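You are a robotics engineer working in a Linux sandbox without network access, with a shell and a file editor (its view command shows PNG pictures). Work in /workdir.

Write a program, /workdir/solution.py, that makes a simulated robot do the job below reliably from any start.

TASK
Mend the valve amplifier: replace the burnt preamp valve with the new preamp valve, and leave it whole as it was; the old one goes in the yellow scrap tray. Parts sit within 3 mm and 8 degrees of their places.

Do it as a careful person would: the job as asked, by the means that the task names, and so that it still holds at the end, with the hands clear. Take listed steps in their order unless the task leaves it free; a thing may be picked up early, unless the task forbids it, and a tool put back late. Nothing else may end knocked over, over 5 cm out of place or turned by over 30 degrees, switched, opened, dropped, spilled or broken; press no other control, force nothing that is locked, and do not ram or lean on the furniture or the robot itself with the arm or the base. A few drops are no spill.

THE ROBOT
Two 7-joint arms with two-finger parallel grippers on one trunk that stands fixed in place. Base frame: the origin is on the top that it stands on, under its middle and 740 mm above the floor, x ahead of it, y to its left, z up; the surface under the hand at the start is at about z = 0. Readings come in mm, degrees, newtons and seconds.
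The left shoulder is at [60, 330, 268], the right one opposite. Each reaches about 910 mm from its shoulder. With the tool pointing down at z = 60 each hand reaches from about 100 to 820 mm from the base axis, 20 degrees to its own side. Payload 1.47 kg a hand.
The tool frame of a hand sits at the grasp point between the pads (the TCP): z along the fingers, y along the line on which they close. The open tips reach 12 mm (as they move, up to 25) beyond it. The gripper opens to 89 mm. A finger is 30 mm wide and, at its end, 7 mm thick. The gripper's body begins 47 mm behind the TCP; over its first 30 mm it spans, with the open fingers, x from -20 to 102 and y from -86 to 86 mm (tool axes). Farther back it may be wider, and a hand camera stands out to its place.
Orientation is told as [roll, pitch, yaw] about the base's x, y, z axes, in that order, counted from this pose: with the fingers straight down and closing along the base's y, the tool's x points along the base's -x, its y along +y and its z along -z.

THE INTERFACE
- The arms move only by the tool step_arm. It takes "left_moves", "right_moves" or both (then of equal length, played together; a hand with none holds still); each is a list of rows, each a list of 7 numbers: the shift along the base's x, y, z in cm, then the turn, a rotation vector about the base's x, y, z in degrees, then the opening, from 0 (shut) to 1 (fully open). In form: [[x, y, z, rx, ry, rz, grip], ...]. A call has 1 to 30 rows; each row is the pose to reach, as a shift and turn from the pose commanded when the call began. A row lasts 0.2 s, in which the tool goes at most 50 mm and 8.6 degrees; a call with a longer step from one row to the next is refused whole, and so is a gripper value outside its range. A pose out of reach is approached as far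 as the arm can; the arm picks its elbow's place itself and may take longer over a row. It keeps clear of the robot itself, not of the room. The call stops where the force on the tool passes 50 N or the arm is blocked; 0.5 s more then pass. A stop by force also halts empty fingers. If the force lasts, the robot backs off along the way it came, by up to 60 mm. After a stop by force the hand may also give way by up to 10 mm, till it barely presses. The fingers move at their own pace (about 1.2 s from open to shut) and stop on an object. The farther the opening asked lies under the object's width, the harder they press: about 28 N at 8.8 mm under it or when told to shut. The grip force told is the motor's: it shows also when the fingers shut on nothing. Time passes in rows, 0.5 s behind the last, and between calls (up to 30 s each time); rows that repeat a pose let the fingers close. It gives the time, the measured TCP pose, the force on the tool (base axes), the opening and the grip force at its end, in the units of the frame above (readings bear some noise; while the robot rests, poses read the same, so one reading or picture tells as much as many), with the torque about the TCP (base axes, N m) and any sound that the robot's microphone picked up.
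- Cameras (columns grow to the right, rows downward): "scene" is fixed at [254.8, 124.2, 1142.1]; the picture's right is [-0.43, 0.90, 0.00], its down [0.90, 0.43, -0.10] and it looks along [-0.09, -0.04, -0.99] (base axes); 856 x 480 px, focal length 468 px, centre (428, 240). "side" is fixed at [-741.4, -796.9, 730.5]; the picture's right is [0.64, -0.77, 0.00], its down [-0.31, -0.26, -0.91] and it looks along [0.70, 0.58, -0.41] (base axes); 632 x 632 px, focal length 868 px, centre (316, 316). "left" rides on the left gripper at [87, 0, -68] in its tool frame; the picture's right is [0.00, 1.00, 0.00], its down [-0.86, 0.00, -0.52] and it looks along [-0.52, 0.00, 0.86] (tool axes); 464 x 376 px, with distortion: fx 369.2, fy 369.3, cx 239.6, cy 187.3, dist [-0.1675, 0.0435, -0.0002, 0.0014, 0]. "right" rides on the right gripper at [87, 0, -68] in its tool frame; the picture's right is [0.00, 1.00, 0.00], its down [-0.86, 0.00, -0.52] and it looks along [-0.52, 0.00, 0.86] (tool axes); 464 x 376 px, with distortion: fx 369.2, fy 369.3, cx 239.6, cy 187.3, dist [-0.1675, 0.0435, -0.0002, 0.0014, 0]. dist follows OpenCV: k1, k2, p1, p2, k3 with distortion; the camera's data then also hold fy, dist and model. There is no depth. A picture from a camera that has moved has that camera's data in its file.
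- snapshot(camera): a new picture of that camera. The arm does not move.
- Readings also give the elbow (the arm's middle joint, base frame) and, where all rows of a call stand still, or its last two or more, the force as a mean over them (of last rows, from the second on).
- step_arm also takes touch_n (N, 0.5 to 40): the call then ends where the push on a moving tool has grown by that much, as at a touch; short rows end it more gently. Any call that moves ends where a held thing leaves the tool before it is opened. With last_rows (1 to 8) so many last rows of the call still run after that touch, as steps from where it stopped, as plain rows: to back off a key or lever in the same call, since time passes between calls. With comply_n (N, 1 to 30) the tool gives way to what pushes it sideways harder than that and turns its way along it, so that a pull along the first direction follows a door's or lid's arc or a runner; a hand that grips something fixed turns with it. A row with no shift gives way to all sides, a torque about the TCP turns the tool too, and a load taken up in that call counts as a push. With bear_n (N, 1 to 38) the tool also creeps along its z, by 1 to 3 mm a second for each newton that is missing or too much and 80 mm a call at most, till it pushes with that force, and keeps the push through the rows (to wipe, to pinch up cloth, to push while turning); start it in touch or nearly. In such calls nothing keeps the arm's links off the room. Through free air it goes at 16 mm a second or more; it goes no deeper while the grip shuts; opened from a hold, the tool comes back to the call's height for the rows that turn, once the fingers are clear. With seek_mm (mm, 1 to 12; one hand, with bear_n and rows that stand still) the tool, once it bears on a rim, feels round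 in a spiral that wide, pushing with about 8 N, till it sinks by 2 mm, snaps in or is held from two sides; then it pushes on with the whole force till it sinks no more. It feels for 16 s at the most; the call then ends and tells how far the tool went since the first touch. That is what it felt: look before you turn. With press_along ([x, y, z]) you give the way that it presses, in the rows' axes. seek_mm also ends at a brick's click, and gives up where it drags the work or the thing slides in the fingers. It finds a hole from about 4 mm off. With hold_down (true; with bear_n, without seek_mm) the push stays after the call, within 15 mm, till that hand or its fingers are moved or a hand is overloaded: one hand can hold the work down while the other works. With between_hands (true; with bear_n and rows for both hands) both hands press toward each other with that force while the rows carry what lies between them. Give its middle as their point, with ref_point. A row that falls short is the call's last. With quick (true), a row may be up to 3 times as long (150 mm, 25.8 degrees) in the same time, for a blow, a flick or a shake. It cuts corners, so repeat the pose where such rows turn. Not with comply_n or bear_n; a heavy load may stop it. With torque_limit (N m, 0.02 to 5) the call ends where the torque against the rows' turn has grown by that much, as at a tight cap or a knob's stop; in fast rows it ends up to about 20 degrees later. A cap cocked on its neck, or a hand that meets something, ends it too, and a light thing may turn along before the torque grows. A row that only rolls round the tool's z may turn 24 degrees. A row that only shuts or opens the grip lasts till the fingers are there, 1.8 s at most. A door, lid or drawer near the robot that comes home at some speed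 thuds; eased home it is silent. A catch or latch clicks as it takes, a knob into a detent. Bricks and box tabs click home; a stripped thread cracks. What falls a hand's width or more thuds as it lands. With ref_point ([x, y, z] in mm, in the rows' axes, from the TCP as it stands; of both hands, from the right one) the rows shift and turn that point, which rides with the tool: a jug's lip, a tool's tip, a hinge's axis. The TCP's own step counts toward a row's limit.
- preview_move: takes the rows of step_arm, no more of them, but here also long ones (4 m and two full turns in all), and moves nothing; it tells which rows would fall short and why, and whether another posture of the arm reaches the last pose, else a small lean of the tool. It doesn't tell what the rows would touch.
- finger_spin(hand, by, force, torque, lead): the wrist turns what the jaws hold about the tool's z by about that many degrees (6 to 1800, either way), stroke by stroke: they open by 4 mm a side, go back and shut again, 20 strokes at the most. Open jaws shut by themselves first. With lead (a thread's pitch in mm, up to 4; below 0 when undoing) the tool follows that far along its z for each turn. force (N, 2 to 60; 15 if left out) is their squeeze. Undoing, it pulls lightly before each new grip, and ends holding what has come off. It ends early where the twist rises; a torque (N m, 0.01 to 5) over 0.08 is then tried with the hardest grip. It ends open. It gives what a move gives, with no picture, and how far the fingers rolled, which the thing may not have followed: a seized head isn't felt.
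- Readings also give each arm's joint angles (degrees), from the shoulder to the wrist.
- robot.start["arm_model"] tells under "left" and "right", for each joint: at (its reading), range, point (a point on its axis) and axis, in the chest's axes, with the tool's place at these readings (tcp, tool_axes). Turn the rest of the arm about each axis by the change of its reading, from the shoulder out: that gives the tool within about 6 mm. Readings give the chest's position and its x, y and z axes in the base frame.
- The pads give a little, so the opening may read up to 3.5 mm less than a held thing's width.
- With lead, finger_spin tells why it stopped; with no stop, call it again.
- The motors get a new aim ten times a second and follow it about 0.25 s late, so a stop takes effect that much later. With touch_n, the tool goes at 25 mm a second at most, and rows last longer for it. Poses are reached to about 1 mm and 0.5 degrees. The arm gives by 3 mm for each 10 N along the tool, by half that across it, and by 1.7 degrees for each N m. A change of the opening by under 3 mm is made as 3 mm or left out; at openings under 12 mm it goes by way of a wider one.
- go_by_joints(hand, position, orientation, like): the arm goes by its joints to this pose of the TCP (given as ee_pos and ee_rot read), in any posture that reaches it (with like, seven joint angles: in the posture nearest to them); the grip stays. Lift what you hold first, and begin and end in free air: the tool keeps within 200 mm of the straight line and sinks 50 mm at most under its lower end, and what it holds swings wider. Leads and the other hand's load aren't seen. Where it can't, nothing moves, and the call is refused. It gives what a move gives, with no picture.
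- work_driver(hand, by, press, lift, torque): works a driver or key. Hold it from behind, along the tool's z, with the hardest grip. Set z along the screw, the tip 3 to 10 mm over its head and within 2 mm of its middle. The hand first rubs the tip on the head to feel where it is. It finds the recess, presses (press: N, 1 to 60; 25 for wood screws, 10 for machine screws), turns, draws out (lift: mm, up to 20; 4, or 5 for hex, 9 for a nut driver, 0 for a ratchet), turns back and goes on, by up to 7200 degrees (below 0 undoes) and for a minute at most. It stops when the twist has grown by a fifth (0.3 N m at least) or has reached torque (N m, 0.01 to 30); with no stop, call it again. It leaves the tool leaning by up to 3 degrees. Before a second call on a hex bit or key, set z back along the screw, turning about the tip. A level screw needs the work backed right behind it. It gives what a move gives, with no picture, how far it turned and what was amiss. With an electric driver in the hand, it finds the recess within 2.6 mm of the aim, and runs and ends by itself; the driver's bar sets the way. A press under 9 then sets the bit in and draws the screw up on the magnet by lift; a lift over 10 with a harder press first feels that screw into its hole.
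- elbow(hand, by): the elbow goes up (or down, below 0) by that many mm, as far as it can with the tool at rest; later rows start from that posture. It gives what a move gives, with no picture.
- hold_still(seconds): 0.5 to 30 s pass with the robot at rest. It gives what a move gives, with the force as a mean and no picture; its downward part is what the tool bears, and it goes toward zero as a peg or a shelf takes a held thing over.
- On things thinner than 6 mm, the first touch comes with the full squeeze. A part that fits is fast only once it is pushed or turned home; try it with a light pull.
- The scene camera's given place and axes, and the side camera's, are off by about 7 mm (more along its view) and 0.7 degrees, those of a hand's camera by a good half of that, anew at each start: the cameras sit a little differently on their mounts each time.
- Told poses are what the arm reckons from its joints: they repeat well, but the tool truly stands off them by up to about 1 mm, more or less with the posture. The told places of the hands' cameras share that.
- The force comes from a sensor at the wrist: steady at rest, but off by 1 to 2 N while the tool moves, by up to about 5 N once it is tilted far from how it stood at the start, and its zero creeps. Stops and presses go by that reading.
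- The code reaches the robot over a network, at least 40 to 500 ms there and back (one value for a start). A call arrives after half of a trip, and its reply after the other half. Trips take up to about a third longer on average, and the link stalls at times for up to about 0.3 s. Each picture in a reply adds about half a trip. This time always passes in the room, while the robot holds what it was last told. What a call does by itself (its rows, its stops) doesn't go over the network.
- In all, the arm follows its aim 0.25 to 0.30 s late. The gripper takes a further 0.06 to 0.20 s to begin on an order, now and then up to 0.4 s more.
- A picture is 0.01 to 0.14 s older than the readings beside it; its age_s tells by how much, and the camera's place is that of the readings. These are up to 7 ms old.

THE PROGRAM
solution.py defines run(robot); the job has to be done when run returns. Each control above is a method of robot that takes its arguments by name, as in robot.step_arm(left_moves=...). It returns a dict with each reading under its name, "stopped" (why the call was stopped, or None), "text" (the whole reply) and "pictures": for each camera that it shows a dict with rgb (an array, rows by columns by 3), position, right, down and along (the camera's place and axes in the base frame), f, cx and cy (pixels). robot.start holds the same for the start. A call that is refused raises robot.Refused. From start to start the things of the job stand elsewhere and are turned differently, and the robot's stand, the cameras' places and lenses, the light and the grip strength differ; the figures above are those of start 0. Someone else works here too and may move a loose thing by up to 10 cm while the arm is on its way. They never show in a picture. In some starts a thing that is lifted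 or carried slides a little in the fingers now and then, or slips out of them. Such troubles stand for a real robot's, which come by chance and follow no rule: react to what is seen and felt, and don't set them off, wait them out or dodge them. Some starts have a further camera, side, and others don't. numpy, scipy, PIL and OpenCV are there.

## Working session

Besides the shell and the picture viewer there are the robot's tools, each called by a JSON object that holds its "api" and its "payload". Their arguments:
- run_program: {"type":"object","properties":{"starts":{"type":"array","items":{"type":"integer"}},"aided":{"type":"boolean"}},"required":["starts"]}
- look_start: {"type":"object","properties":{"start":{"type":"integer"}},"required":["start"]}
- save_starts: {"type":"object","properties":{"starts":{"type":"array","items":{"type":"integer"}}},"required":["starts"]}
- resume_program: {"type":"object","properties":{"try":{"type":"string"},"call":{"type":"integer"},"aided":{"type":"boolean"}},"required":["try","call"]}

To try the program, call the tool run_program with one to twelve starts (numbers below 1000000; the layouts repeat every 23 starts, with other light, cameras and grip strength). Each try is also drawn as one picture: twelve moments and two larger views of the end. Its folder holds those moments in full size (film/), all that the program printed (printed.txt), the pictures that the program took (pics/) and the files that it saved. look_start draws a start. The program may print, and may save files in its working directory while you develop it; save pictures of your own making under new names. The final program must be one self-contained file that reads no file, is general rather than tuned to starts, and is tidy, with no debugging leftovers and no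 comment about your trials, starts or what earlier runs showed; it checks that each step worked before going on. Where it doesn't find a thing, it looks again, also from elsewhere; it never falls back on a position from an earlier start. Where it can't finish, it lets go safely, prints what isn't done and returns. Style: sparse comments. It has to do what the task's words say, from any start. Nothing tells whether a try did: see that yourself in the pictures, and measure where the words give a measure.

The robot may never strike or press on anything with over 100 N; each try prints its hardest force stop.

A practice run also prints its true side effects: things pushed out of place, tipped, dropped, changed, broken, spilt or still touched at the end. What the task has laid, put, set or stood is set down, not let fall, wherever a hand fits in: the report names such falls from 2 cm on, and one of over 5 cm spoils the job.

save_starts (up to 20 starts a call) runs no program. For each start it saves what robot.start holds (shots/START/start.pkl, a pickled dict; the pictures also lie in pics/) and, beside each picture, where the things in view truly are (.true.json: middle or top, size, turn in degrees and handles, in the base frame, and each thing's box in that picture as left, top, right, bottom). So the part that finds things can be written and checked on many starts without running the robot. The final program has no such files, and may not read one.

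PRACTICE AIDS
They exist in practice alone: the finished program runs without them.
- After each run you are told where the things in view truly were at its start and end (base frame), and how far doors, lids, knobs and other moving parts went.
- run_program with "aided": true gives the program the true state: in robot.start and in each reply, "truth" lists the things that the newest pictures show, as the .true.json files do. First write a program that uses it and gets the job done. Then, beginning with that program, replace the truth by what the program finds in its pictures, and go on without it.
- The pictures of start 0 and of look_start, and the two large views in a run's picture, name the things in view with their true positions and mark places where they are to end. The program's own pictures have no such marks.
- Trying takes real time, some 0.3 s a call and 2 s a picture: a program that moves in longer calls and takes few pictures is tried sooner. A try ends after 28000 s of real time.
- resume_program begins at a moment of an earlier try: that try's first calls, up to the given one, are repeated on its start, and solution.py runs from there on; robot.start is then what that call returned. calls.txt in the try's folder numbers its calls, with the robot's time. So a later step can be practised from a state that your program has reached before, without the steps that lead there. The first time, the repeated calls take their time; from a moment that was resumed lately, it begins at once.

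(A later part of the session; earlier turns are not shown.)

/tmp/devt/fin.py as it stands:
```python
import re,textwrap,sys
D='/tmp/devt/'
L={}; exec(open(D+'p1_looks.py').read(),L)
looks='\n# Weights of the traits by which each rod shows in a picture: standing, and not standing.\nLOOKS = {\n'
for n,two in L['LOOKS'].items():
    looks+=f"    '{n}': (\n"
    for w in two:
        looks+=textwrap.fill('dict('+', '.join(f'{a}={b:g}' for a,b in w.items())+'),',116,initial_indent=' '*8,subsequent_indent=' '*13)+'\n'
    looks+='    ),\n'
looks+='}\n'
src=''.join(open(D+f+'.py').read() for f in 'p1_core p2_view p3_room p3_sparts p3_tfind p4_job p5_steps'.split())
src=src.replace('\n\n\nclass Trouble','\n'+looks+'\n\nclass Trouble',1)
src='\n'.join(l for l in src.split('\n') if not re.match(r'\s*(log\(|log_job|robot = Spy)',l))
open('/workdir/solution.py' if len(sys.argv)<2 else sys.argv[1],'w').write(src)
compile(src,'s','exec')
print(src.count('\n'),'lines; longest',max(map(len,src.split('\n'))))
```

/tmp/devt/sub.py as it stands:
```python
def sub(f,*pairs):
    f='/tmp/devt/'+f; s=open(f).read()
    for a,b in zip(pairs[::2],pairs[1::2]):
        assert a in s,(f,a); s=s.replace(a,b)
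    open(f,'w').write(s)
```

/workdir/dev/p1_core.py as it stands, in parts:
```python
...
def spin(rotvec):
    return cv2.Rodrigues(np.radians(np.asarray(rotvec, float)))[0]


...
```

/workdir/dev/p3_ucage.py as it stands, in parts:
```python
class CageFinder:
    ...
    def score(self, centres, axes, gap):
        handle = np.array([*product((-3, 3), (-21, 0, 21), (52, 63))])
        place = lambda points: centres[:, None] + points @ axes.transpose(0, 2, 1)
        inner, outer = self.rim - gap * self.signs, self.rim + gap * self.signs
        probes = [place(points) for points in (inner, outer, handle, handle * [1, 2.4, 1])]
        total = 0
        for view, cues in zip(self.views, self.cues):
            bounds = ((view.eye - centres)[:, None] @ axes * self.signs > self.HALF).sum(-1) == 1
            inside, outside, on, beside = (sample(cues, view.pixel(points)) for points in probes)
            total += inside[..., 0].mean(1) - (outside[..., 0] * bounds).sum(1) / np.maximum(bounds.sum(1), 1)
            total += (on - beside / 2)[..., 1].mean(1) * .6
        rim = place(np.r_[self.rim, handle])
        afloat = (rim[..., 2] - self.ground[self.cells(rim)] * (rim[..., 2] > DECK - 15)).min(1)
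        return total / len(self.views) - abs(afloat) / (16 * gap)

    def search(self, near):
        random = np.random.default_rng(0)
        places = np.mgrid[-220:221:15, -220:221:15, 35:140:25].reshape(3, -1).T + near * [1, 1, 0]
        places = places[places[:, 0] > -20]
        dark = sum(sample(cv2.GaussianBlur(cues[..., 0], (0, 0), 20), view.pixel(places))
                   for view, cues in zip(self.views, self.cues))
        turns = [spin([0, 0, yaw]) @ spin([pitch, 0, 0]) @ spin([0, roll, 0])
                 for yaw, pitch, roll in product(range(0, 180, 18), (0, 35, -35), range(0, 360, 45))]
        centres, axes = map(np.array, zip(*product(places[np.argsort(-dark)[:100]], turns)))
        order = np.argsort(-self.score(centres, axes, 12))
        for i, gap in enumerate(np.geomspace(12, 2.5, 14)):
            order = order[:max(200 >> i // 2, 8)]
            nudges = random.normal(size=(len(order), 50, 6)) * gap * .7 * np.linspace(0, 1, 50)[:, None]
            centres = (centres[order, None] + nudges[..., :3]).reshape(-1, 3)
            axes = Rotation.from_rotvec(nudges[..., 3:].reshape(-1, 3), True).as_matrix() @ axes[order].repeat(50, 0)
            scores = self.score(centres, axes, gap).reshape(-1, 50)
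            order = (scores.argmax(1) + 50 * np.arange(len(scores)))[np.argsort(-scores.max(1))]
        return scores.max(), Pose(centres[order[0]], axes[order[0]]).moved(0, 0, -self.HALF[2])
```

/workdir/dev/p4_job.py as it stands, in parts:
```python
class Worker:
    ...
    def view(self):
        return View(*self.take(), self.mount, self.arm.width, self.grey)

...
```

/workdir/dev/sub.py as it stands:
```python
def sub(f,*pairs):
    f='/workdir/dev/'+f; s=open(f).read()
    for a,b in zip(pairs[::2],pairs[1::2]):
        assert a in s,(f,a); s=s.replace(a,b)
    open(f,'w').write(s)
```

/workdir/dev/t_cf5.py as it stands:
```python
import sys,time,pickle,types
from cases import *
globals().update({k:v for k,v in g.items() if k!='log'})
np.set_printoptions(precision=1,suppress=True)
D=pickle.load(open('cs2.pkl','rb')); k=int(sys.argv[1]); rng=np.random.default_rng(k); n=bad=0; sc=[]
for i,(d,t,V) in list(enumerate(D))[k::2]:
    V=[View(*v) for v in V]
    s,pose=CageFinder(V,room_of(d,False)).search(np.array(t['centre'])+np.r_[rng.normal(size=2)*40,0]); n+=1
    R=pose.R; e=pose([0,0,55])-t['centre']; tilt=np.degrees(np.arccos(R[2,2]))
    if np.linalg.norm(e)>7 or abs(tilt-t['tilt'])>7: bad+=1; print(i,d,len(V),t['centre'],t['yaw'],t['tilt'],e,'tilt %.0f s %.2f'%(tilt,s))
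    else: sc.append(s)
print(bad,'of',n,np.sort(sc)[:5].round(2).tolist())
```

```bash
cd /workdir/dev; python3 - <<'EOF'
from sub import sub
sub('p3_ucage.py',
"""            bounds = ((view.eye - centres)[:, None] @ axes * self.signs > self.HALF).sum(-1) == 1
""","""            eye = (view.eye - centres)[:, None] @ axes
            bounds = (eye * self.signs > self.HALF).sum(-1) == 1
""",
"""            total += (on - beside / 2)[..., 1].mean(1) * .6
""","""            missed = (eye[..., 2] > self.HALF[2]) * np.maximum(.4 - on[..., 1], 0) * (on[..., 0] != 0)
            total += (.6 * on[..., 1] - .3 * beside[..., 1] - missed).mean(1)
""",
"""        order = np.argsort(-self.score(centres, axes, 12))
""","""        order = np.argsort(-self.score(centres, axes, 12))
        rolls = np.array([spin([0, 90 * k * (k < 4), 0]) for k in range(50)])
""",
"""            axes = Rotation.from_rotvec(nudges[..., 3:].reshape(-1, 3), True).as_matrix() @ axes[order].repeat(50, 0)
""","""            axes = (axes[order, None] @ rolls).reshape(-1, 3, 3)
            axes = Rotation.from_rotvec(nudges[..., 3:].reshape(-1, 3), True).as_matrix() @ axes
""")
EOF
export OMP_NUM_THREADS=1; time (python3 t_cf5.py 0 > /tmp/a0 & python3 t_cf5.py 1 > /tmp/a1; wait); cat /tmp/a0 /tmp/a1
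```

```text
16 045_start287 3 [304.0, 315.0, 33.0] -90.0 90 [-3.5  5.8  6. ] tilt 88 s 1.16
1 of 36 [0.92, 1.01, 1.01, 1.07, 1.1]
1 045_start283 3 [210.0, 244.0, 109.0] -91.0 36 [ 21.1  13.8 -15.1] tilt 126 s 0.78
3 045_start284 3 [50.0, 204.0, 47.0] -166.0 141 [18.8  9.9 -1.2] tilt 138 s 0.78
17 045_start287 3 [304.0, 315.0, 33.0] -90.0 90 [ 3.8 89.3 77.6] tilt 63 s 0.50
25 045_start290 3 [186.0, 298.0, 63.0] -92.0 39 [2.  5.5 9.9] tilt 105 s 0.91
27 045_start291 3 [78.0, 207.0, 49.0] -175.0 145 [12.5  6.3  4.3] tilt 134 s 0.83
63 051_start329 3 [45.0, 204.0, 46.0] -167.0 141 [12.4  4.2 -0. ] tilt 141 s 0.69
6 of 35 [1.0, 1.2, 1.24, 1.24, 1.36]
real	2m22.310s
user	3m52.764s
sys	0m19.860s
```

```bash
cd /workdir/dev; ls; grep -n "pose.R\[2, 0\]" *.py; cat mk.sh; cat fin.py | head -60
```

```text
a1.py
a2.py
a3.py
a4.py
a5.py
arm.py
base.py
cagesets.py
cam.py
cases.py
cs.pkl
cs2.pkl
dbg.py
ds.py
e1.py
e2.py
e3.py
e4.py
e5.py
fin.py
hook_cage.py
hook_cage2.py
hook_drop.py
hook_flip.py
hook_topple.py
kin.py
labels.py
lg.sh
ls.sh
mk.sh
mont.py
old
p1_core.py
p1_looks.py
p2_view.py
p3_room.py
p3_sparts.py
p3_tfind.py
p3_ucage.py
p4_job.py
p5_steps.py
q.py
res.sh
rodlab.py
signs.py
signs2.py
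sub.py
summ.py
t_cage.py
t_cf.py
t_cf2.py
t_cf3.py
t_cf4.py
t_cf5.py
t_clut.py
t_cs.py
t_cs2.py
t_fit.py
t_flip.py
t_gauge.py
t_gauge2.py
t_gauge3.py
t_gauge4.py
t_l5.py
t_map.py
t_mc.py
t_mc2.py
t_mc3.py
t_mount.py
t_mouth.py
t_mouth2.py
t_opt.py
t_pitch.py
t_reach.py
t_side.py
t_stripe.py
t_up.py
t_yaw.py
train1.py
train2.py
train_s.py
p3_sparts.py:102:            cost = 550 + abs(along) + 2 * abs(lean) - 3 * side * pose.R[2, 0]
p3_sparts.py:104:        if abs(pose.R[2, 0]) > .9:
p3_sparts.py:105:            flat = pose @ self.rolled(90, pose.R[2, 0]).inverse()
p3_sparts.py:107:                p, T = pose([np.copysign(23, pose.R[2, 0]), along, 2]), flat.R @ tool(turn)
#!/bin/bash
cd /workdir/dev; cat p1_*.py p2_view.py p3_*.py p4_job.py p5_steps.py dbg.py $1 > ../solution.py; python3 -m py_compile ../solution.py
import re,textwrap,sys
D='/workdir/dev/'
L={}; exec(open(D+'p1_looks.py').read(),L)
looks='\n# Weights of the traits by which each rod shows in a picture: standing, and not standing.\nLOOKS = {\n'
for n,two in L['LOOKS'].items():
    looks+=f"    '{n}': (\n"
    for w in two:
        looks+=textwrap.fill('dict('+', '.join(f'{a}={b:g}' for a,b in w.items())+'),',116,initial_indent=' '*8,subsequent_indent=' '*13)+'\n'
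    looks+='    ),\n'
looks+='}\n'
src=''.join(open(D+f+'.py').read() for f in 'p1_core p2_view p3_room p3_sparts p3_tfind p3_ucage p4_job p5_steps'.split())
src=src.replace('\n\n\nclass Trouble','\n'+looks+'\n\nclass Trouble',1)
src='\n'.join(l for l in src.split('\n') if not re.match(r'\s*(log\(|log_job|robot = Spy)',l))
open('/workdir/solution.py' if len(sys.argv)<2 else sys.argv[1],'w').write(src)
compile(src,'s','exec')
print(src.count('\n'),'lines; longest',max(map(len,src.split('\n'))))
```

```bash
cd /workdir/dev; cat p3_sparts.py
```

```text
class Part:
    """A thing of the job; its pose is that of the middle of its foot, with z toward its head."""
    FLOOR = 65
    # How far it may be off (mm along, degrees about x, y, z): where it rests, once gripped, after a carry, at home.
    RESTING, GRIPPED = [3, 3, 0, 0, 0, 0], [2, .3, 0, 0, 0, 0]
    CARRIED, SEATED = [1.5, .3, 3, 1, 4, 0], [.4, .4, 4, 0, 0, 0]

    def __init__(self, name, width, boxes):
        self.name, self.width, self.span, self.boxes = name, width, width, np.array(boxes, float)
        self.length = self.boxes[..., 2].max()
        self.pose, self.lost, self.marked, self.misses = Pose(), False, False, []

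    def points(self, step, margin=0):
        return np.concatenate([box_points(low - margin, high + margin, step) for low, high in self.boxes])

    def middle(self):
        return self.pose([0, 0, self.length / 2])

    def upright(self):
        return self.pose.R[2, 2] > .985

    def way_out(self, T):
        return UP

    def refit(self, views, spread, pivot=None, reaches=NEAR, slide=0):
        """The pose that fits the views, free by spread in the pivot's axes, and the share of the outline that shows."""
        pivot = pivot or Pose(self.pose([0, 0, self.length]))
        pose = lambda x: pivot @ Pose(x[:3], spin(x[3:])) @ pivot.inverse() @ self.pose
        outline = lambda x, view: self.outline(pose(x), view)
        x, share = fit(views, outline, [0, 0, slide, 0, 0, 0], np.add(spread, .01), reaches)
        log('refit', self.name, len(views), x, share)
        return pose(x), share


class Amplifier(Part):
    """Its frame lies on the table under the middle socket, x toward the back, y toward the preamp socket."""
    HALF, BACK, SOCKET = (70.5, 139.5), 29.5, 56

    def __init__(self):
        super().__init__('amplifier', 141, [([-41, -139.5, 0], [100, 139.5, DECK])])

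    def outline(self, pose, view):
        chassis = block_outline(pose.moved(self.BACK, 0), self.HALF, [0, 0, DECK, 0], DECK, view, 14)
        return [(side, REDDER) for side in chassis] + [(pose(circle([71.5, -7.7, 111.4], UP, 13.9)), LIGHTER)]

    def heights(self, room):
        at = self.pose.moved
        blocks = [(self.BACK, 0, self.HALF, DECK), (-48, 19, (9, 36), 45),
                  (71.5, 80, (23, 36), 119), (72, -88, (21, 27), 112)]
        discs = [(71.5, -7.7, 14, 112), (0, 101, 4, 80), (0, -101, 4, 80), (0, self.SOCKET, 10, DECK + 8),
                 (0, 0, 3, 136), (0, 0, 10, 131), (0, -56, 3, 128), (0, -56, 10, 123)]
        return ([room.block(at(x, y), half, z) for x, y, half, z in blocks]
                + [room.disc(at(x, y).p, radius, z) for x, y, radius, z in discs])


class Socket(Part):
    def __init__(self):
        super().__init__('socket', 23, [([-11, -11, 0], [11, 11, 8.3])])
        self.empty = False

    def outline(self, pose, view):
        mark = [(pose.moved(-19, 0)(side), LIGHTER) for side in rectangle((4.2, 1.7), .3, 5)]
        rims = [(pose(circle(UP * self.length, UP, radius)), side * LIGHTER) for radius, side in ((11.3, 1), (6.3, -1))]
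        return mark + rims * self.empty


class Cage(Part):
    ROOF, WALL, GRIP, PUSH, FLOOR = 87, 2, 116, 22, 15
    RESTING, GRIPPED = [3, 3, 0, 0, 0, 4], [2, .3, 0, 0, 0, 1]
    CARRIED, SEATED = [1.5, .3, 3, 1, 4, 8], [.4, .4, 4, 0, 0, 2]

    def __init__(self):
        super().__init__('cage', 12, [([-33, -92, 0], [33, 92, self.ROOF]), ([-14, -111, 0], [14, 111, 4]),
                                      ([-6, -25, self.ROOF], [6, 25, 110])])

    def outline(self, pose, view):
        handle, roof = block_outline(pose, (6, 25), self.ROOF + .5, 109.3, view), rectangle((32.8, 92), self.ROOF, 16)
        return [(side, WARMER) for side in handle] + [(pose(side), None) for side in roof]

    def way_out(self, T):
        """The steepest way up that runs along the pads."""
        return unit(UP - T[2, 1] * T[:, 1])

    def rolled(self, angle, side):
        """The pose that rests over the origin, rolled about the long axis so that the given side is up."""
        pose = Pose(R=spin([0, np.copysign(angle, -side), 0])).moved(0, 0, -self.length / 2)
        return Pose(-UP * pose(self.points(99))[:, 2].min()) @ pose

    def grasps(self):
        """A fallen cage is stood up by the ends of its handle, rolled over by a wall, or moved clear by a tab."""
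        pose = self.pose
        options = [(90 - turn, self.width, pose([0, 0, self.GRIP]), pose.R @ tool(turn)) for turn in (90, -90)]
        if self.upright():
            return options
        for (lean, cost), turn, side in product(((30, 100), (60, 250), (90, 400)), (0, 180), (1, -1)):
            R = tool(turn, side * lean)
            tip = np.array([np.copysign(7.5, R[0, 2]), 0, self.ROOF + 2.5 + 15 * abs(R[0, 2])])
            options.append((cost, 50, pose(tip - 23 * R[:, 2]), pose.R @ R))
        for side, along, turn, lean in product((32, -32), (0, 30, -30), (90, -90), (0, 20, -20)):
            cost = 550 + abs(along) + 2 * abs(lean) - 3 * side * pose.R[2, 0]
            options.append((cost, self.WALL, pose([side, along, 4]), pose.R @ DOWN @ tool(turn, lean)))
        if abs(pose.R[2, 0]) > .9:
            flat = pose @ self.rolled(90, pose.R[2, 0]).inverse()
            for along, turn in product((111, -111), (90, -90)):
                p, T = pose([np.copysign(23, pose.R[2, 0]), along, 2]), flat.R @ tool(turn)
                options.append((690 - 90 * T[1, 0] - p[1] / 4, 4, p, T))
        return [option for option in options if option[3][2, 2] < -.43]


class Rod(Part):
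    """A round part whose straight shank ends at the height top; base is the radius that it stands on."""

    def __init__(self, name, width, length, top, shank, base):
        super().__init__(name, width, [([-width / 2, -width / 2, 0], [width / 2, width / 2, length])])
        self.top, self.shank, self.base = top, shank, base
        self.domed, self.looks = top < length, LOOKS[name]

    def points(self, step, margin=0):
        points = super().points(step, margin)
        points[:, :2] /= np.maximum(np.linalg.norm(points[:, :2], axis=1, keepdims=True) / (self.width / 2 + margin), 1)
        return points

    def grasps(self):
        """Cost, width, place and axes of each grip; it is cheap to hold a rod so that it can be stood up."""
        options, shank = [], self.pose(np.arange(10, self.length - 12)[:, None] * UP)
        corners = np.concatenate([box_points(low, high, 300) for low, high in hand_boxes(self.width + 14)])
        leans = 0, -12, -24, -36, -46, -60, -75, -90, 15, 30, 45, 58, 68, 90
        for lean, yaw in product(leans, range(0, 360, 15 if self.upright() else 6)):
            T = self.pose.R @ tool(yaw, lean)
            tilt = np.degrees(np.arccos(np.clip(-T[2, 2], -1, 1)))
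            if tilt > 50 or abs(T[2, 1]) > .45:
                continue
            cost = np.hypot(lean, tilt) + 40 * abs(T[2, 1]) + self.marked * min(abs(yaw - 180) / 10, 6)
            for down, back, aside in product((20, 31), (14, 17, 20, 21.5, 23, 26, 29), (0,) if lean else (0, 9, -9)):
                p = self.pose([0, 0, self.length - down]) - T @ [aside, 0, back]
                x, _, z = ((shank - p) @ T).T
                covered = ((abs(x) < 14) & (z < 21.8) & (z > -10)).sum()
                stands = (self.pose.inverse() @ Pose(p, T))(corners)[:, 2].min() > 4
                if covered >= 12:
                    flaws = 100 * (not stands) + 8 * abs(aside) + down / 3 + back / 2 + max(15 - covered, 0)
                    options.append((cost + flaws, self.width, p, T))
        return options + (self.rescues() if abs(self.pose.R[2, 2]) < .2 else [])

    def rescues(self):
        """Grips that only lift a lying rod out of a tight place: by both ends, or close to one of them."""
        axis, options = self.pose.R[:, 2], []
        for turn, lean in product((90, -90), range(-45, 46, 15)):
            T = tool(bearing(axis) + turn, lean)
            options += [(240 + abs(lean) + back + 5 * abs(aside), self.length, self.middle() - T @ [aside, 0, back], T)
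                        for back, aside in product((15, 17, 19), (0, 5, -5, 9, -9))]
        for turn, lean, roll in product((0, 180), range(-40, 41, 20), range(-26, 27, 13)):
            T = spin(axis * roll) @ tool(bearing(axis) + turn, lean)
            options += [(260 + abs(lean) + abs(roll) + back, self.width, self.pose([0, 0, z]) - T[:, 2] * back, T)
                        for back, z in product((17, 20), (self.top - self.shank, self.top))]
        return options


class Shield(Rod):
    GRIP, PUSH = 51, 20

    def __init__(self):
        super().__init__('shield', 26, 57, 57, 57, 13)

    def outline(self, pose, view):
        if pose.R[2, 2] < 0:
            return [(circle(pose.p, UP, 11.15), -LIGHTER)]
        rims = (13.1, None), (5.5, -LIGHTER)
        return [(pose(circle(UP * self.length, UP, radius)), colour) for radius, colour in rims]

    def grasps(self):
        """On its head, it is gripped aslant to be laid down."""
        if self.pose.R[2, 2] > -.9:
            return super().grasps()
        slants = [tool(yaw, -46) for yaw in range(0, 360, 15)]
        return [(0, self.width, self.pose([0, 0, 20]) - 21.5 * T[:, 2], T) for T in slants]

    def find_mouth(self, view):
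        """Turns the pose over if the view shows the shield standing on its head."""
        other = Shield()
        other.pose = self.pose @ Pose(UP * self.length, spin([180, 0, 0]))
        pose, share = other.refit([view], self.RESTING, reaches=FAR)
        if share > .65:
            self.pose = pose
        return share > .65


class Valve(Rod):
    """Once it is marked, its x axis points to the red stripe."""
    GRIP, PUSH, SKIN = 48, 16, 10.7
    GRIPPED, CARRIED, SEATED = [2, 0, 0, 0, 0, 6], [0, 0, 3, 0, 0, 6], [0, 0, 4, 0, 0, 6]

    def __init__(self, name):
        super().__init__(name, 21, 54, 39.5, 32, 6)

    def outline(self, pose, view):
        stripe = pose @ Pose([self.SKIN, 0, 16], spin([0, 90, 0]))
        return [(stripe(side), REDDER) for side in rectangle((8.5, 1.25), 0, 6)]

    def find_stripe(self, views, room):
        """Turns the pose toward the narrow red ridge on the glass, if the views show one."""
        normals = circle(0, UP, 1, 180) @ frame(UP)
        skin = self.pose(self.SKIN * normals[:, None] + np.linspace(11, 21, 6)[:, None] * UP)
        ridges = []
        for view in views:
            uv = view.pixel(skin)
            red = sample(np.float32(view.hue[..., 0]), uv)
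            ridge = np.median(red - np.maximum(np.roll(red, 8, 0), np.roll(red, -8, 0)), 1)
            facing = normals @ self.pose.R.T @ unit(view.eye - self.middle())
            seen = (sample(view.clear, uv).min(1) > .5) & room.in_sight(view.eye, skin[:, 2])
            ridges.append(ndimage.gaussian_filter1d(ridge, 1.5, mode='wrap') * seen * np.clip(5 * facing, 0, 1))
        turn = np.max(ridges, 0).argmax()
        log('stripe', np.max(ridges, 1), 2 * turn)
        self.marked = np.max(ridges) > .15
        if self.marked:
            self.pose = self.pose.moved(0, 0, 0, 2 * turn)
        return self.marked
```

```bash
cd /workdir/dev; cat p4_job.py
```

```text
class Worker:
    """The left arm with its camera: looking, travelling, picking up and setting down."""

    def __init__(self, robot):
        self.robot, self.room = robot, Room()
        self.arm, self.other = Arm(robot, 'left'), Arm(robot, 'right')
        picture, arm, room = robot.start['pictures']['left'], self.arm, self.room
        self.told = arm.rot.T @ (picture['position'] - arm.pos), arm.rot.T @ camera_axes(picture)
        self.mount, self.grey, self.floor = self.told, 0., 300
        self.held = self.in_hand = None
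        columns = [room.disc(foot - [back, 0, 0], 63 - back / 3, 900)
                   for foot, back in product((arm.shoulder, self.other.shoulder), (0, 45))]
        room.put('robot', *columns, room.disc(np.zeros(3), 46, 45), room.block(Pose([-9, 0, 0]), (81, 25), 100),
                 room.block(Pose([-100, 0, 0]), (90, 25), 900))

    def take(self):
        picture = self.robot.snapshot(camera='left')['pictures']['left']
        return picture, self.arm.pos, camera_axes(picture) @ self.told[1].T

    def view(self):
        return View(*self.take(), self.mount, self.arm.width, self.grey)

    def hull(self, opening, margin):
        """Points on the hand in tool axes; its body gets a wider margin than the fingers."""
        return np.concatenate([box_points(low - margin - 3 * (i > 5), high + margin + 3 * (i > 5), 9 if i < 6 else 18)
                               for i, (low, high) in enumerate(hand_boxes(opening))])

    def forearm_lift(self, p, T):
        points = self.arm.forearm(p, T)
        heights = self.room.at(points)
        return (heights * (heights < TALL) - points[:, 2]).max()

    def fits(self, p, T, hull, room, wrist_range=160):
        return (p[0] > room.EDGE and self.arm.may_reach(p, T, wrist_range)
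                and room.depth(p + hull @ T.T) < 0 and self.forearm_lift(p, T) < 0)

    def routes(self, p, T):
        """Rows to a pose that pass over the things on the table and round the robot's own columns."""
        arm, held = self.arm, self.held
        hull = self.hull(held.span if held else arm.grip, 10)
        if held:
            hull = np.r_[hull, self.in_hand(held.points(9, 10))]
        step = np.clip(np.linalg.norm(p - arm.p) / 24, .1, 8)
        poses = [(arm.p, arm.T)] + arm.path(arm.p, arm.T, p, T, step, 2.5, arm.twist_to(p, T))
        share = np.linspace(0, 1, len(poses))
        floor, sag = (held.FLOOR, 14) if held else (self.floor, 0)
        floor *= np.linalg.norm((p - arm.p)[:2]) > 50
        wide, tracks = self.room.widened(6), []
        for bow in ((0, 0), (45, 0), (90, 0), (140, 0), (0, 45), (0, 110), (0, -45), (60, 60), (60, -60), (-40, 0)):
            track = np.array([q for q, _ in poses]) + np.sin(np.pi * share)[:, None] * [*bow, 0]
            points = np.array([q + hull @ R.T for q, (_, R) in zip(track, poses)])
            heights = self.room.at(points)
            lift = np.maximum((np.maximum(heights * (heights < TALL) + sag, floor) - points[..., 2]).max(1), 0)
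            lift = np.maximum(lift, [self.forearm_lift(q, R) for q, (_, R) in zip(track, poses)])
            crowded = (heights > TALL).sum() / 3 + (wide.at(points) > TALL).sum() / 15
            tracks.append((crowded + np.hypot(*bow) / 4 + lift.max(), track, lift))
        for _, track, lift in sorted(tracks, key=itemgetter(0))[:3]:
            away = abs(np.arange(len(poses)) - np.arange(len(poses))[:, None])
            track[:, 2] = (track[:, 2] + lift - 8 * np.maximum(away - 2, 0)).max(1)
            fine = [(q, R) for q, (_, R) in zip(track, poses)]
            fine = arm.path(arm.p, arm.T, *fine[0], 8, 2.5) + fine + arm.path(*fine[-1], p, T, 8, 2.5)
            yield thin_out([(arm.p, arm.T)] + fine, 44) + [(p, T)] * 2

    def travel(self, p, T, then=None):
        """Goes to a pose if there is a way, and if the place then is in reach from there."""
        self.arm.raise_elbow()
        for rows in self.routes(np.array(p, float), T):
            if self.arm.reaches(rows + ([] if then is None else [(then, T)])):
                check(self.arm.follow(rows), 'the arm was stopped on its way')
                return True
        return False

    def aim(self, target, yaw, distance, pitch=0.):
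        T = tool(yaw, pitch)
        return target - T @ (self.mount[0] + distance * self.mount[1][:, 2]), T

    def look_round(self, target, distance, count=3):
        """Views of a point from sides as different as the room allows."""
        arm, room, hull, options = self.arm, self.room, self.hull(self.arm.grip, 10), []
        ring = circle(target, UP, 6, 4)
        ring[:, 2] = np.maximum(ring[:, 2], np.minimum(room.at(ring), target[2] + 35))
        for side in range(0, 360, 15):
            for farther, skew, slant in product((0, 45, 100), (0, 35, -35), (30, 21, 40)):
                eye = target + spin([0, 0, side]) @ spin([0, -slant, 0]) @ UP * (distance + farther)
                T = tool(side + skew)
                p = eye - T @ self.mount[0]
                if self.fits(p, T, hull, room, 150) and room.in_sight(eye, ring).all():
                    options.append((arm.wrist_angle(p, T) - skew, p, T))
                    break
        if not options:
            return []
        angles = np.array([option[0] for option in options])
        span = min(np.ptp(angles), 85 * (count - 1))
        now = arm.wrist_angle(arm.p, arm.T)
        middle = np.clip(now, angles.min() + span / 2, angles.max() - span / 2)
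        views, used = [], []
        for wanted in middle + np.linspace(-.5, .5, count) * span * (1 if now < middle else -1):
            for _ in range(min(8, len(options))):
                options.sort(key=lambda o: abs(o[0] - wanted) + 150 * sum(abs(o[0] - a) < 35 for a in used))
                angle, p, T = options.pop(0)
                if self.travel(p, T):
                    views.append(self.view())
                    used.append(angle)
                    break
        return views

    def places_round(self, point):
        """Where to look for a thing last known at a point: there, and then farther and farther afield."""
        places = [np.array([x, y, 25.]) for x, y in product((40, 250, 460), (-420, -210, 0, 210, 420, 630))]
        places = [place for place in places if np.linalg.norm(place - point) > 90 and self.room.at(place) < TALL]
        return [point] + sorted(places, key=lambda place: np.linalg.norm(place - point))[:7]

    def leads(self, rod):
        """Points that are worth a close look for a rod."""
        if not rod.lost:
            yield rod.middle(), []
        for place in self.places_round(rod.middle()):
            self.room.put(rod.name)
            log('TAG', rod.name, 'far')
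            views, tried = self.look_round(place, 340), []
            if not views:
                continue
            finder = Finder(rod, views, self.room, place)
            for guess, score in zip(*finder.search(190)):
                if score > -3 and len(tried) < 2 and all(np.linalg.norm(guess[:2] - other) > 40 for other in tried):
                    tried.append(guess[:2])
                    log('lead', guess, score)
                    rod.pose = finder.pose(guess)
                    self.room.stamp(rod)
                    yield rod.middle(), views

    def locate_rod(self, rod, count):
        best, rod.marked = (-3, rod.pose, None), False
        self.arm.move(grip=rod.width + 30)
        for doubts, (point, far) in enumerate(self.leads(rod)):
            log('TAG', rod.name, 'near')
            views = self.look_round(point, 210, count)
            if not views:
                continue
            guesses = Finder(rod, views + far, self.room, point).search(45)[0][:1]
            finder = Finder(rod, views, self.room, point)
            if guesses[0, 4] == 90:
                guesses = np.r_[guesses, finder.guess(finder.pose(guesses[0]).moved(0, 0, rod.length) @ Pose(R=DOWN))]
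            guesses, scores = finder.refine(guesses.repeat(6, 0), 4, 1.)
            log('found', guesses[0], scores[0])
            best = max(best, (scores[0], finder.pose(guesses[0]), views), key=itemgetter(0))
            if best[0] > max(-.8 - doubts, -2.5):
                break
        _, rod.pose, views = best
        rod.lost = not views
        self.room.put(rod.name)
        check(views, f'the {rod.name} is nowhere to be seen')
        self.room.stamp(rod)
        return views

    def grip_options(self, part):
        """Cost, width, opening, place, axes and height of approach of each grip that the room allows."""
        arm, room, grasps = self.arm, self.room.without(part), part.grasps()
        wide, now = room.widened(1), arm.wrist_angle(arm.p, arm.T)
        tiers = (18, 1.5, room, 0), (11, 1.5, room, 30), (8, 0, room, 120), (8, 0, room.without_margins(), 400)
        for span, (play, margin, room, surcharge) in product({grasp[1] for grasp in grasps}, tiers):
            hull = self.hull(span + play, margin)
            for cost, width, p, T in grasps:
                if width == span and self.fits(p, T, hull, room, 178):
                    points, wrist = p + hull @ T.T, arm.wrist_angle(p, T)
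                    overlap = wide.at(points) - points[:, 2]
                    cost += surcharge + abs(wrist - now) / 400 + 50 * (abs(wrist) > 165)
                    cost += 30 * np.log1p(6 * (overlap > 0).sum())
                    cost += 200 * sum(np.linalg.norm(p - q) < 8 and (T * R).sum() > 2.9 for q, R in part.misses)
                    yield cost, span, span + play, p, T, max(HOVER, overlap[overlap < TALL / 2].max() + 8)

    def reach_for(self, part):
        """Brings the open hand over the best grip, and returns its place."""
        tried = []
        for _, part.span, opening, p, T, height in sorted(self.grip_options(part), key=itemgetter(0)):
            if len(tried) < 40 and (opening, id(T)) not in tried:
                tried.append((opening, id(T)))
                if opening != self.arm.grip:
                    self.arm.move(grip=opening)
                if self.travel(p + height * part.way_out(T), T, then=p):
                    log('grasp', _, opening, p, rotvec(T @ DOWN), height)
                    return p
        part.lost = True
        raise Trouble(f'the {part.name} is out of reach')

    def holds(self, part):
        return self.arm.width > max(part.span - 3, .5)

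    def take_hold(self, part, p, T):
        arm, way = self.arm, part.way_out(T)
        part.misses.append((p, T))
        arm.move(p + way * (arm.p[2] - p[2]) / way[2], T, rest=1)
        arm.move(p, step=5, rest=1, touch_n=4)
        check(np.linalg.norm(arm.pos - p) < 4, f'the fingers met something over the {part.name}')
        arm.move(grip=0)
        check(self.holds(part) and arm.width < part.span + 3, f'the fingers missed the {part.name}')
        part.misses.clear()

    def carry(self, part, height):
        arm = self.arm
        self.held, self.in_hand = part, Pose(arm.pos, arm.T).inverse() @ part.pose
        self.room.put(part.name)
        check(arm.follow([(arm.p + UP * z, arm.T) for z in np.r_[2:16:2, 20:height:8, height]]),
              f'the {part.name} did not come up')

    def follow_held(self):
        self.held.pose = Pose(self.arm.pos, self.arm.T) @ self.in_hand

    def gauge(self, view):
        """Measures again how the held part sits in the fingers."""
        part, hand = self.held, Pose(self.arm.pos, self.arm.T)
        self.follow_held()
        pivot = Pose(part.pose([0, 0, part.length]), hand.R)
        unmoved = part.refit([view], np.divide(part.CARRIED, 6), pivot, (3, 2))[1]
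        fits = [part.refit([view], part.CARRIED, pivot, NEAR, slide) for slide in range(0, 17, 4)]
        pose, share = max(*fits, part.refit([view], part.CARRIED, pivot, FAR), key=itemgetter(1))
        check(share > .35, f'the {part.name} is askew in the fingers')
        slid = pose.gap(part.pose) > 3.5 or np.linalg.norm(rotvec(pose.R @ part.pose.R.T)) > 2
        if isinstance(part, Valve) or (slid and share > unmoved + .1):
            self.in_hand = hand.inverse() @ pose

    def pose_for(self, pose):
        """The tool pose that brings the held part to a pose."""
        hand = pose @ self.in_hand.inverse()
        return hand.p, hand.R

    def let_go(self):
        arm, part = self.arm, self.held
        self.follow_held()
        arm.move(grip=part.span + 14)
        self.held, part.lost = None, part.span != part.width
        self.room.stamp(part)
        above, way = part.pose(part.points(99))[:, 2].max() - arm.p[2] + 36, part.way_out(arm.T)
        arm.move(arm.p + way * max(above, HOVER) / way[2], step=12, rest=1)

    def lower(self, p, force, play=8):
        """Goes down until the held part touches; tells how far that was above the expected height."""
        arm = self.arm
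        arm.move(p - UP * play, step=3, touch_n=force)
        check(self.holds(self.held), f'the {self.held.name} slipped out')
        return arm.pos[2] - p[2] if 'changed by as much' in arm.text else -np.inf

    def free_spots(self, half, near):
        """Places on the bare table for a rectangle in line with a pose, the nearest to it first."""
        room = self.room
        taken = ~room.bare | (room.top > 0)
        n = int(np.hypot(*half) / room.CELL) + 1
        offsets = room.CELL * np.moveaxis(np.mgrid[-n:n + 1, -n:n + 1], 0, -1)
        inside = np.float32((abs(offsets @ near.R[:2, :2]) <= half).all(-1))
        blocked = cv2.filter2D(np.float32(taken), -1, inside)
        elbow_room = ndimage.distance_transform_edt(room.top < 40) * room.CELL
        reach = np.linalg.norm(room.xy - self.arm.shoulder[:2], axis=-1)
        cost = np.linalg.norm(room.xy - near.p[:2], axis=-1) + 4 * np.maximum(95 - elbow_room, 0) + 5 * blocked
        cost += 2 * np.maximum(280 - reach, 0) + 1e3 * ((reach < 215) | (reach > 700) | (room.xy[..., 0] < 100))
        for _ in range(10):
            spot = room.xy.reshape(-1, 2)[cost.argmin()]
            yield Pose(np.r_[spot, 0], near.R)
            cost[np.linalg.norm(room.xy - spot, axis=-1) < 50] = 1e6

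    def ways_down(self, hull, stand):
        """Tool poses that put the held part on the origin, turned every way: one list for standing, one for lying."""
        part = self.held
        if not isinstance(part, Rod):
            hand = self.in_hand.inverse()
            if part.span == part.WALL:
                hand = part.rolled(120, hand.p[0]) @ hand
            elif hand.R[2, 2] > -.3:
                hand = part.rolled(90, -hand.R[0, 2]) @ hand
            return [[hand], [Pose().moved(0, 0, 0, yaw) @ hand for yaw in range(0, 360, 15) if part.span != part.width]]
        x, _, z = self.in_hand.R[:, 2]
        lean, ways = np.degrees(np.arctan2(x, -z)), []
        pitches = [lean, lean - 90 * np.sign(lean)] if part.span == part.width else [0]
        for pitch in pitches if stand else sorted(pitches, key=abs):
            R = tool(0, pitch) @ self.in_hand.R
            lying = R[2, 2] < .7
            hand = Pose(UP * lying * part.width / 2 - R[:, 2] * [1, 1, 0] * part.length / 2, R) @ self.in_hand.inverse()
            hand.p[2] += lying * np.clip(.5 - hand(hull)[:, 2].min(), 0, 14)
            ways.append([Pose().moved(0, 0, 0, yaw) @ hand for yaw in range(0, 360, 15) if abs(pitch) < 72])
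        return ways

    def set_down(self, spots, stand=True):
        arm, part, wide = self.arm, self.held, self.room.widened(8)
        hull, now = self.hull(part.span + 14, 1), arm.wrist_angle(arm.p, arm.T)
        for hands, spot in product(self.ways_down(hull, stand), spots):
            options = []
            for p, T in (((spot @ hand).p, (spot @ hand).R) for hand in hands):
                wrist, steep = arm.wrist_angle(p, T), T[2, 2] > -.85
                # A steeply tilted hand has to point across the arm, or the elbow swings out.
                across = abs(wrap(wrist + 90 * round(T[2, 1])))
                awkward = steep and (across < 80 or wide.depth(arm.forearm(p, T)) > 0)
                if not awkward and self.fits(p, T, hull, self.room):
                    cost = abs(across - 115) if steep else abs(wrist - now) + abs(wrist) / 2
                    # A rod is easiest to stand up when it lies with its head toward the arm.
                    outward = T @ self.in_hand.R[:, 2] @ unit((p - arm.shoulder) * [1, 1, 0])
                    options.append((cost + 400 * stand * outward, steep, p, T))
            for _, steep, p, T in sorted(options, key=itemgetter(0))[:5]:
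                plumb = tool(swing_twist(T)[1])
                if steep and not (self.travel(p + UP * 230, plumb) and self.travel(p + UP * 200, T, then=p)):
                    continue
                if self.travel(p + UP * 26, T, then=p):
                    slid = self.lower(p, 2)
                    if -10 < slid < 26:
                        self.in_hand = Pose(-UP @ T * max(slid - 2, 0)) @ self.in_hand
                        return self.let_go()
                    arm.move(p + UP * HOVER)
                    break
        raise Trouble(f'there is no place for the {part.name}')
```

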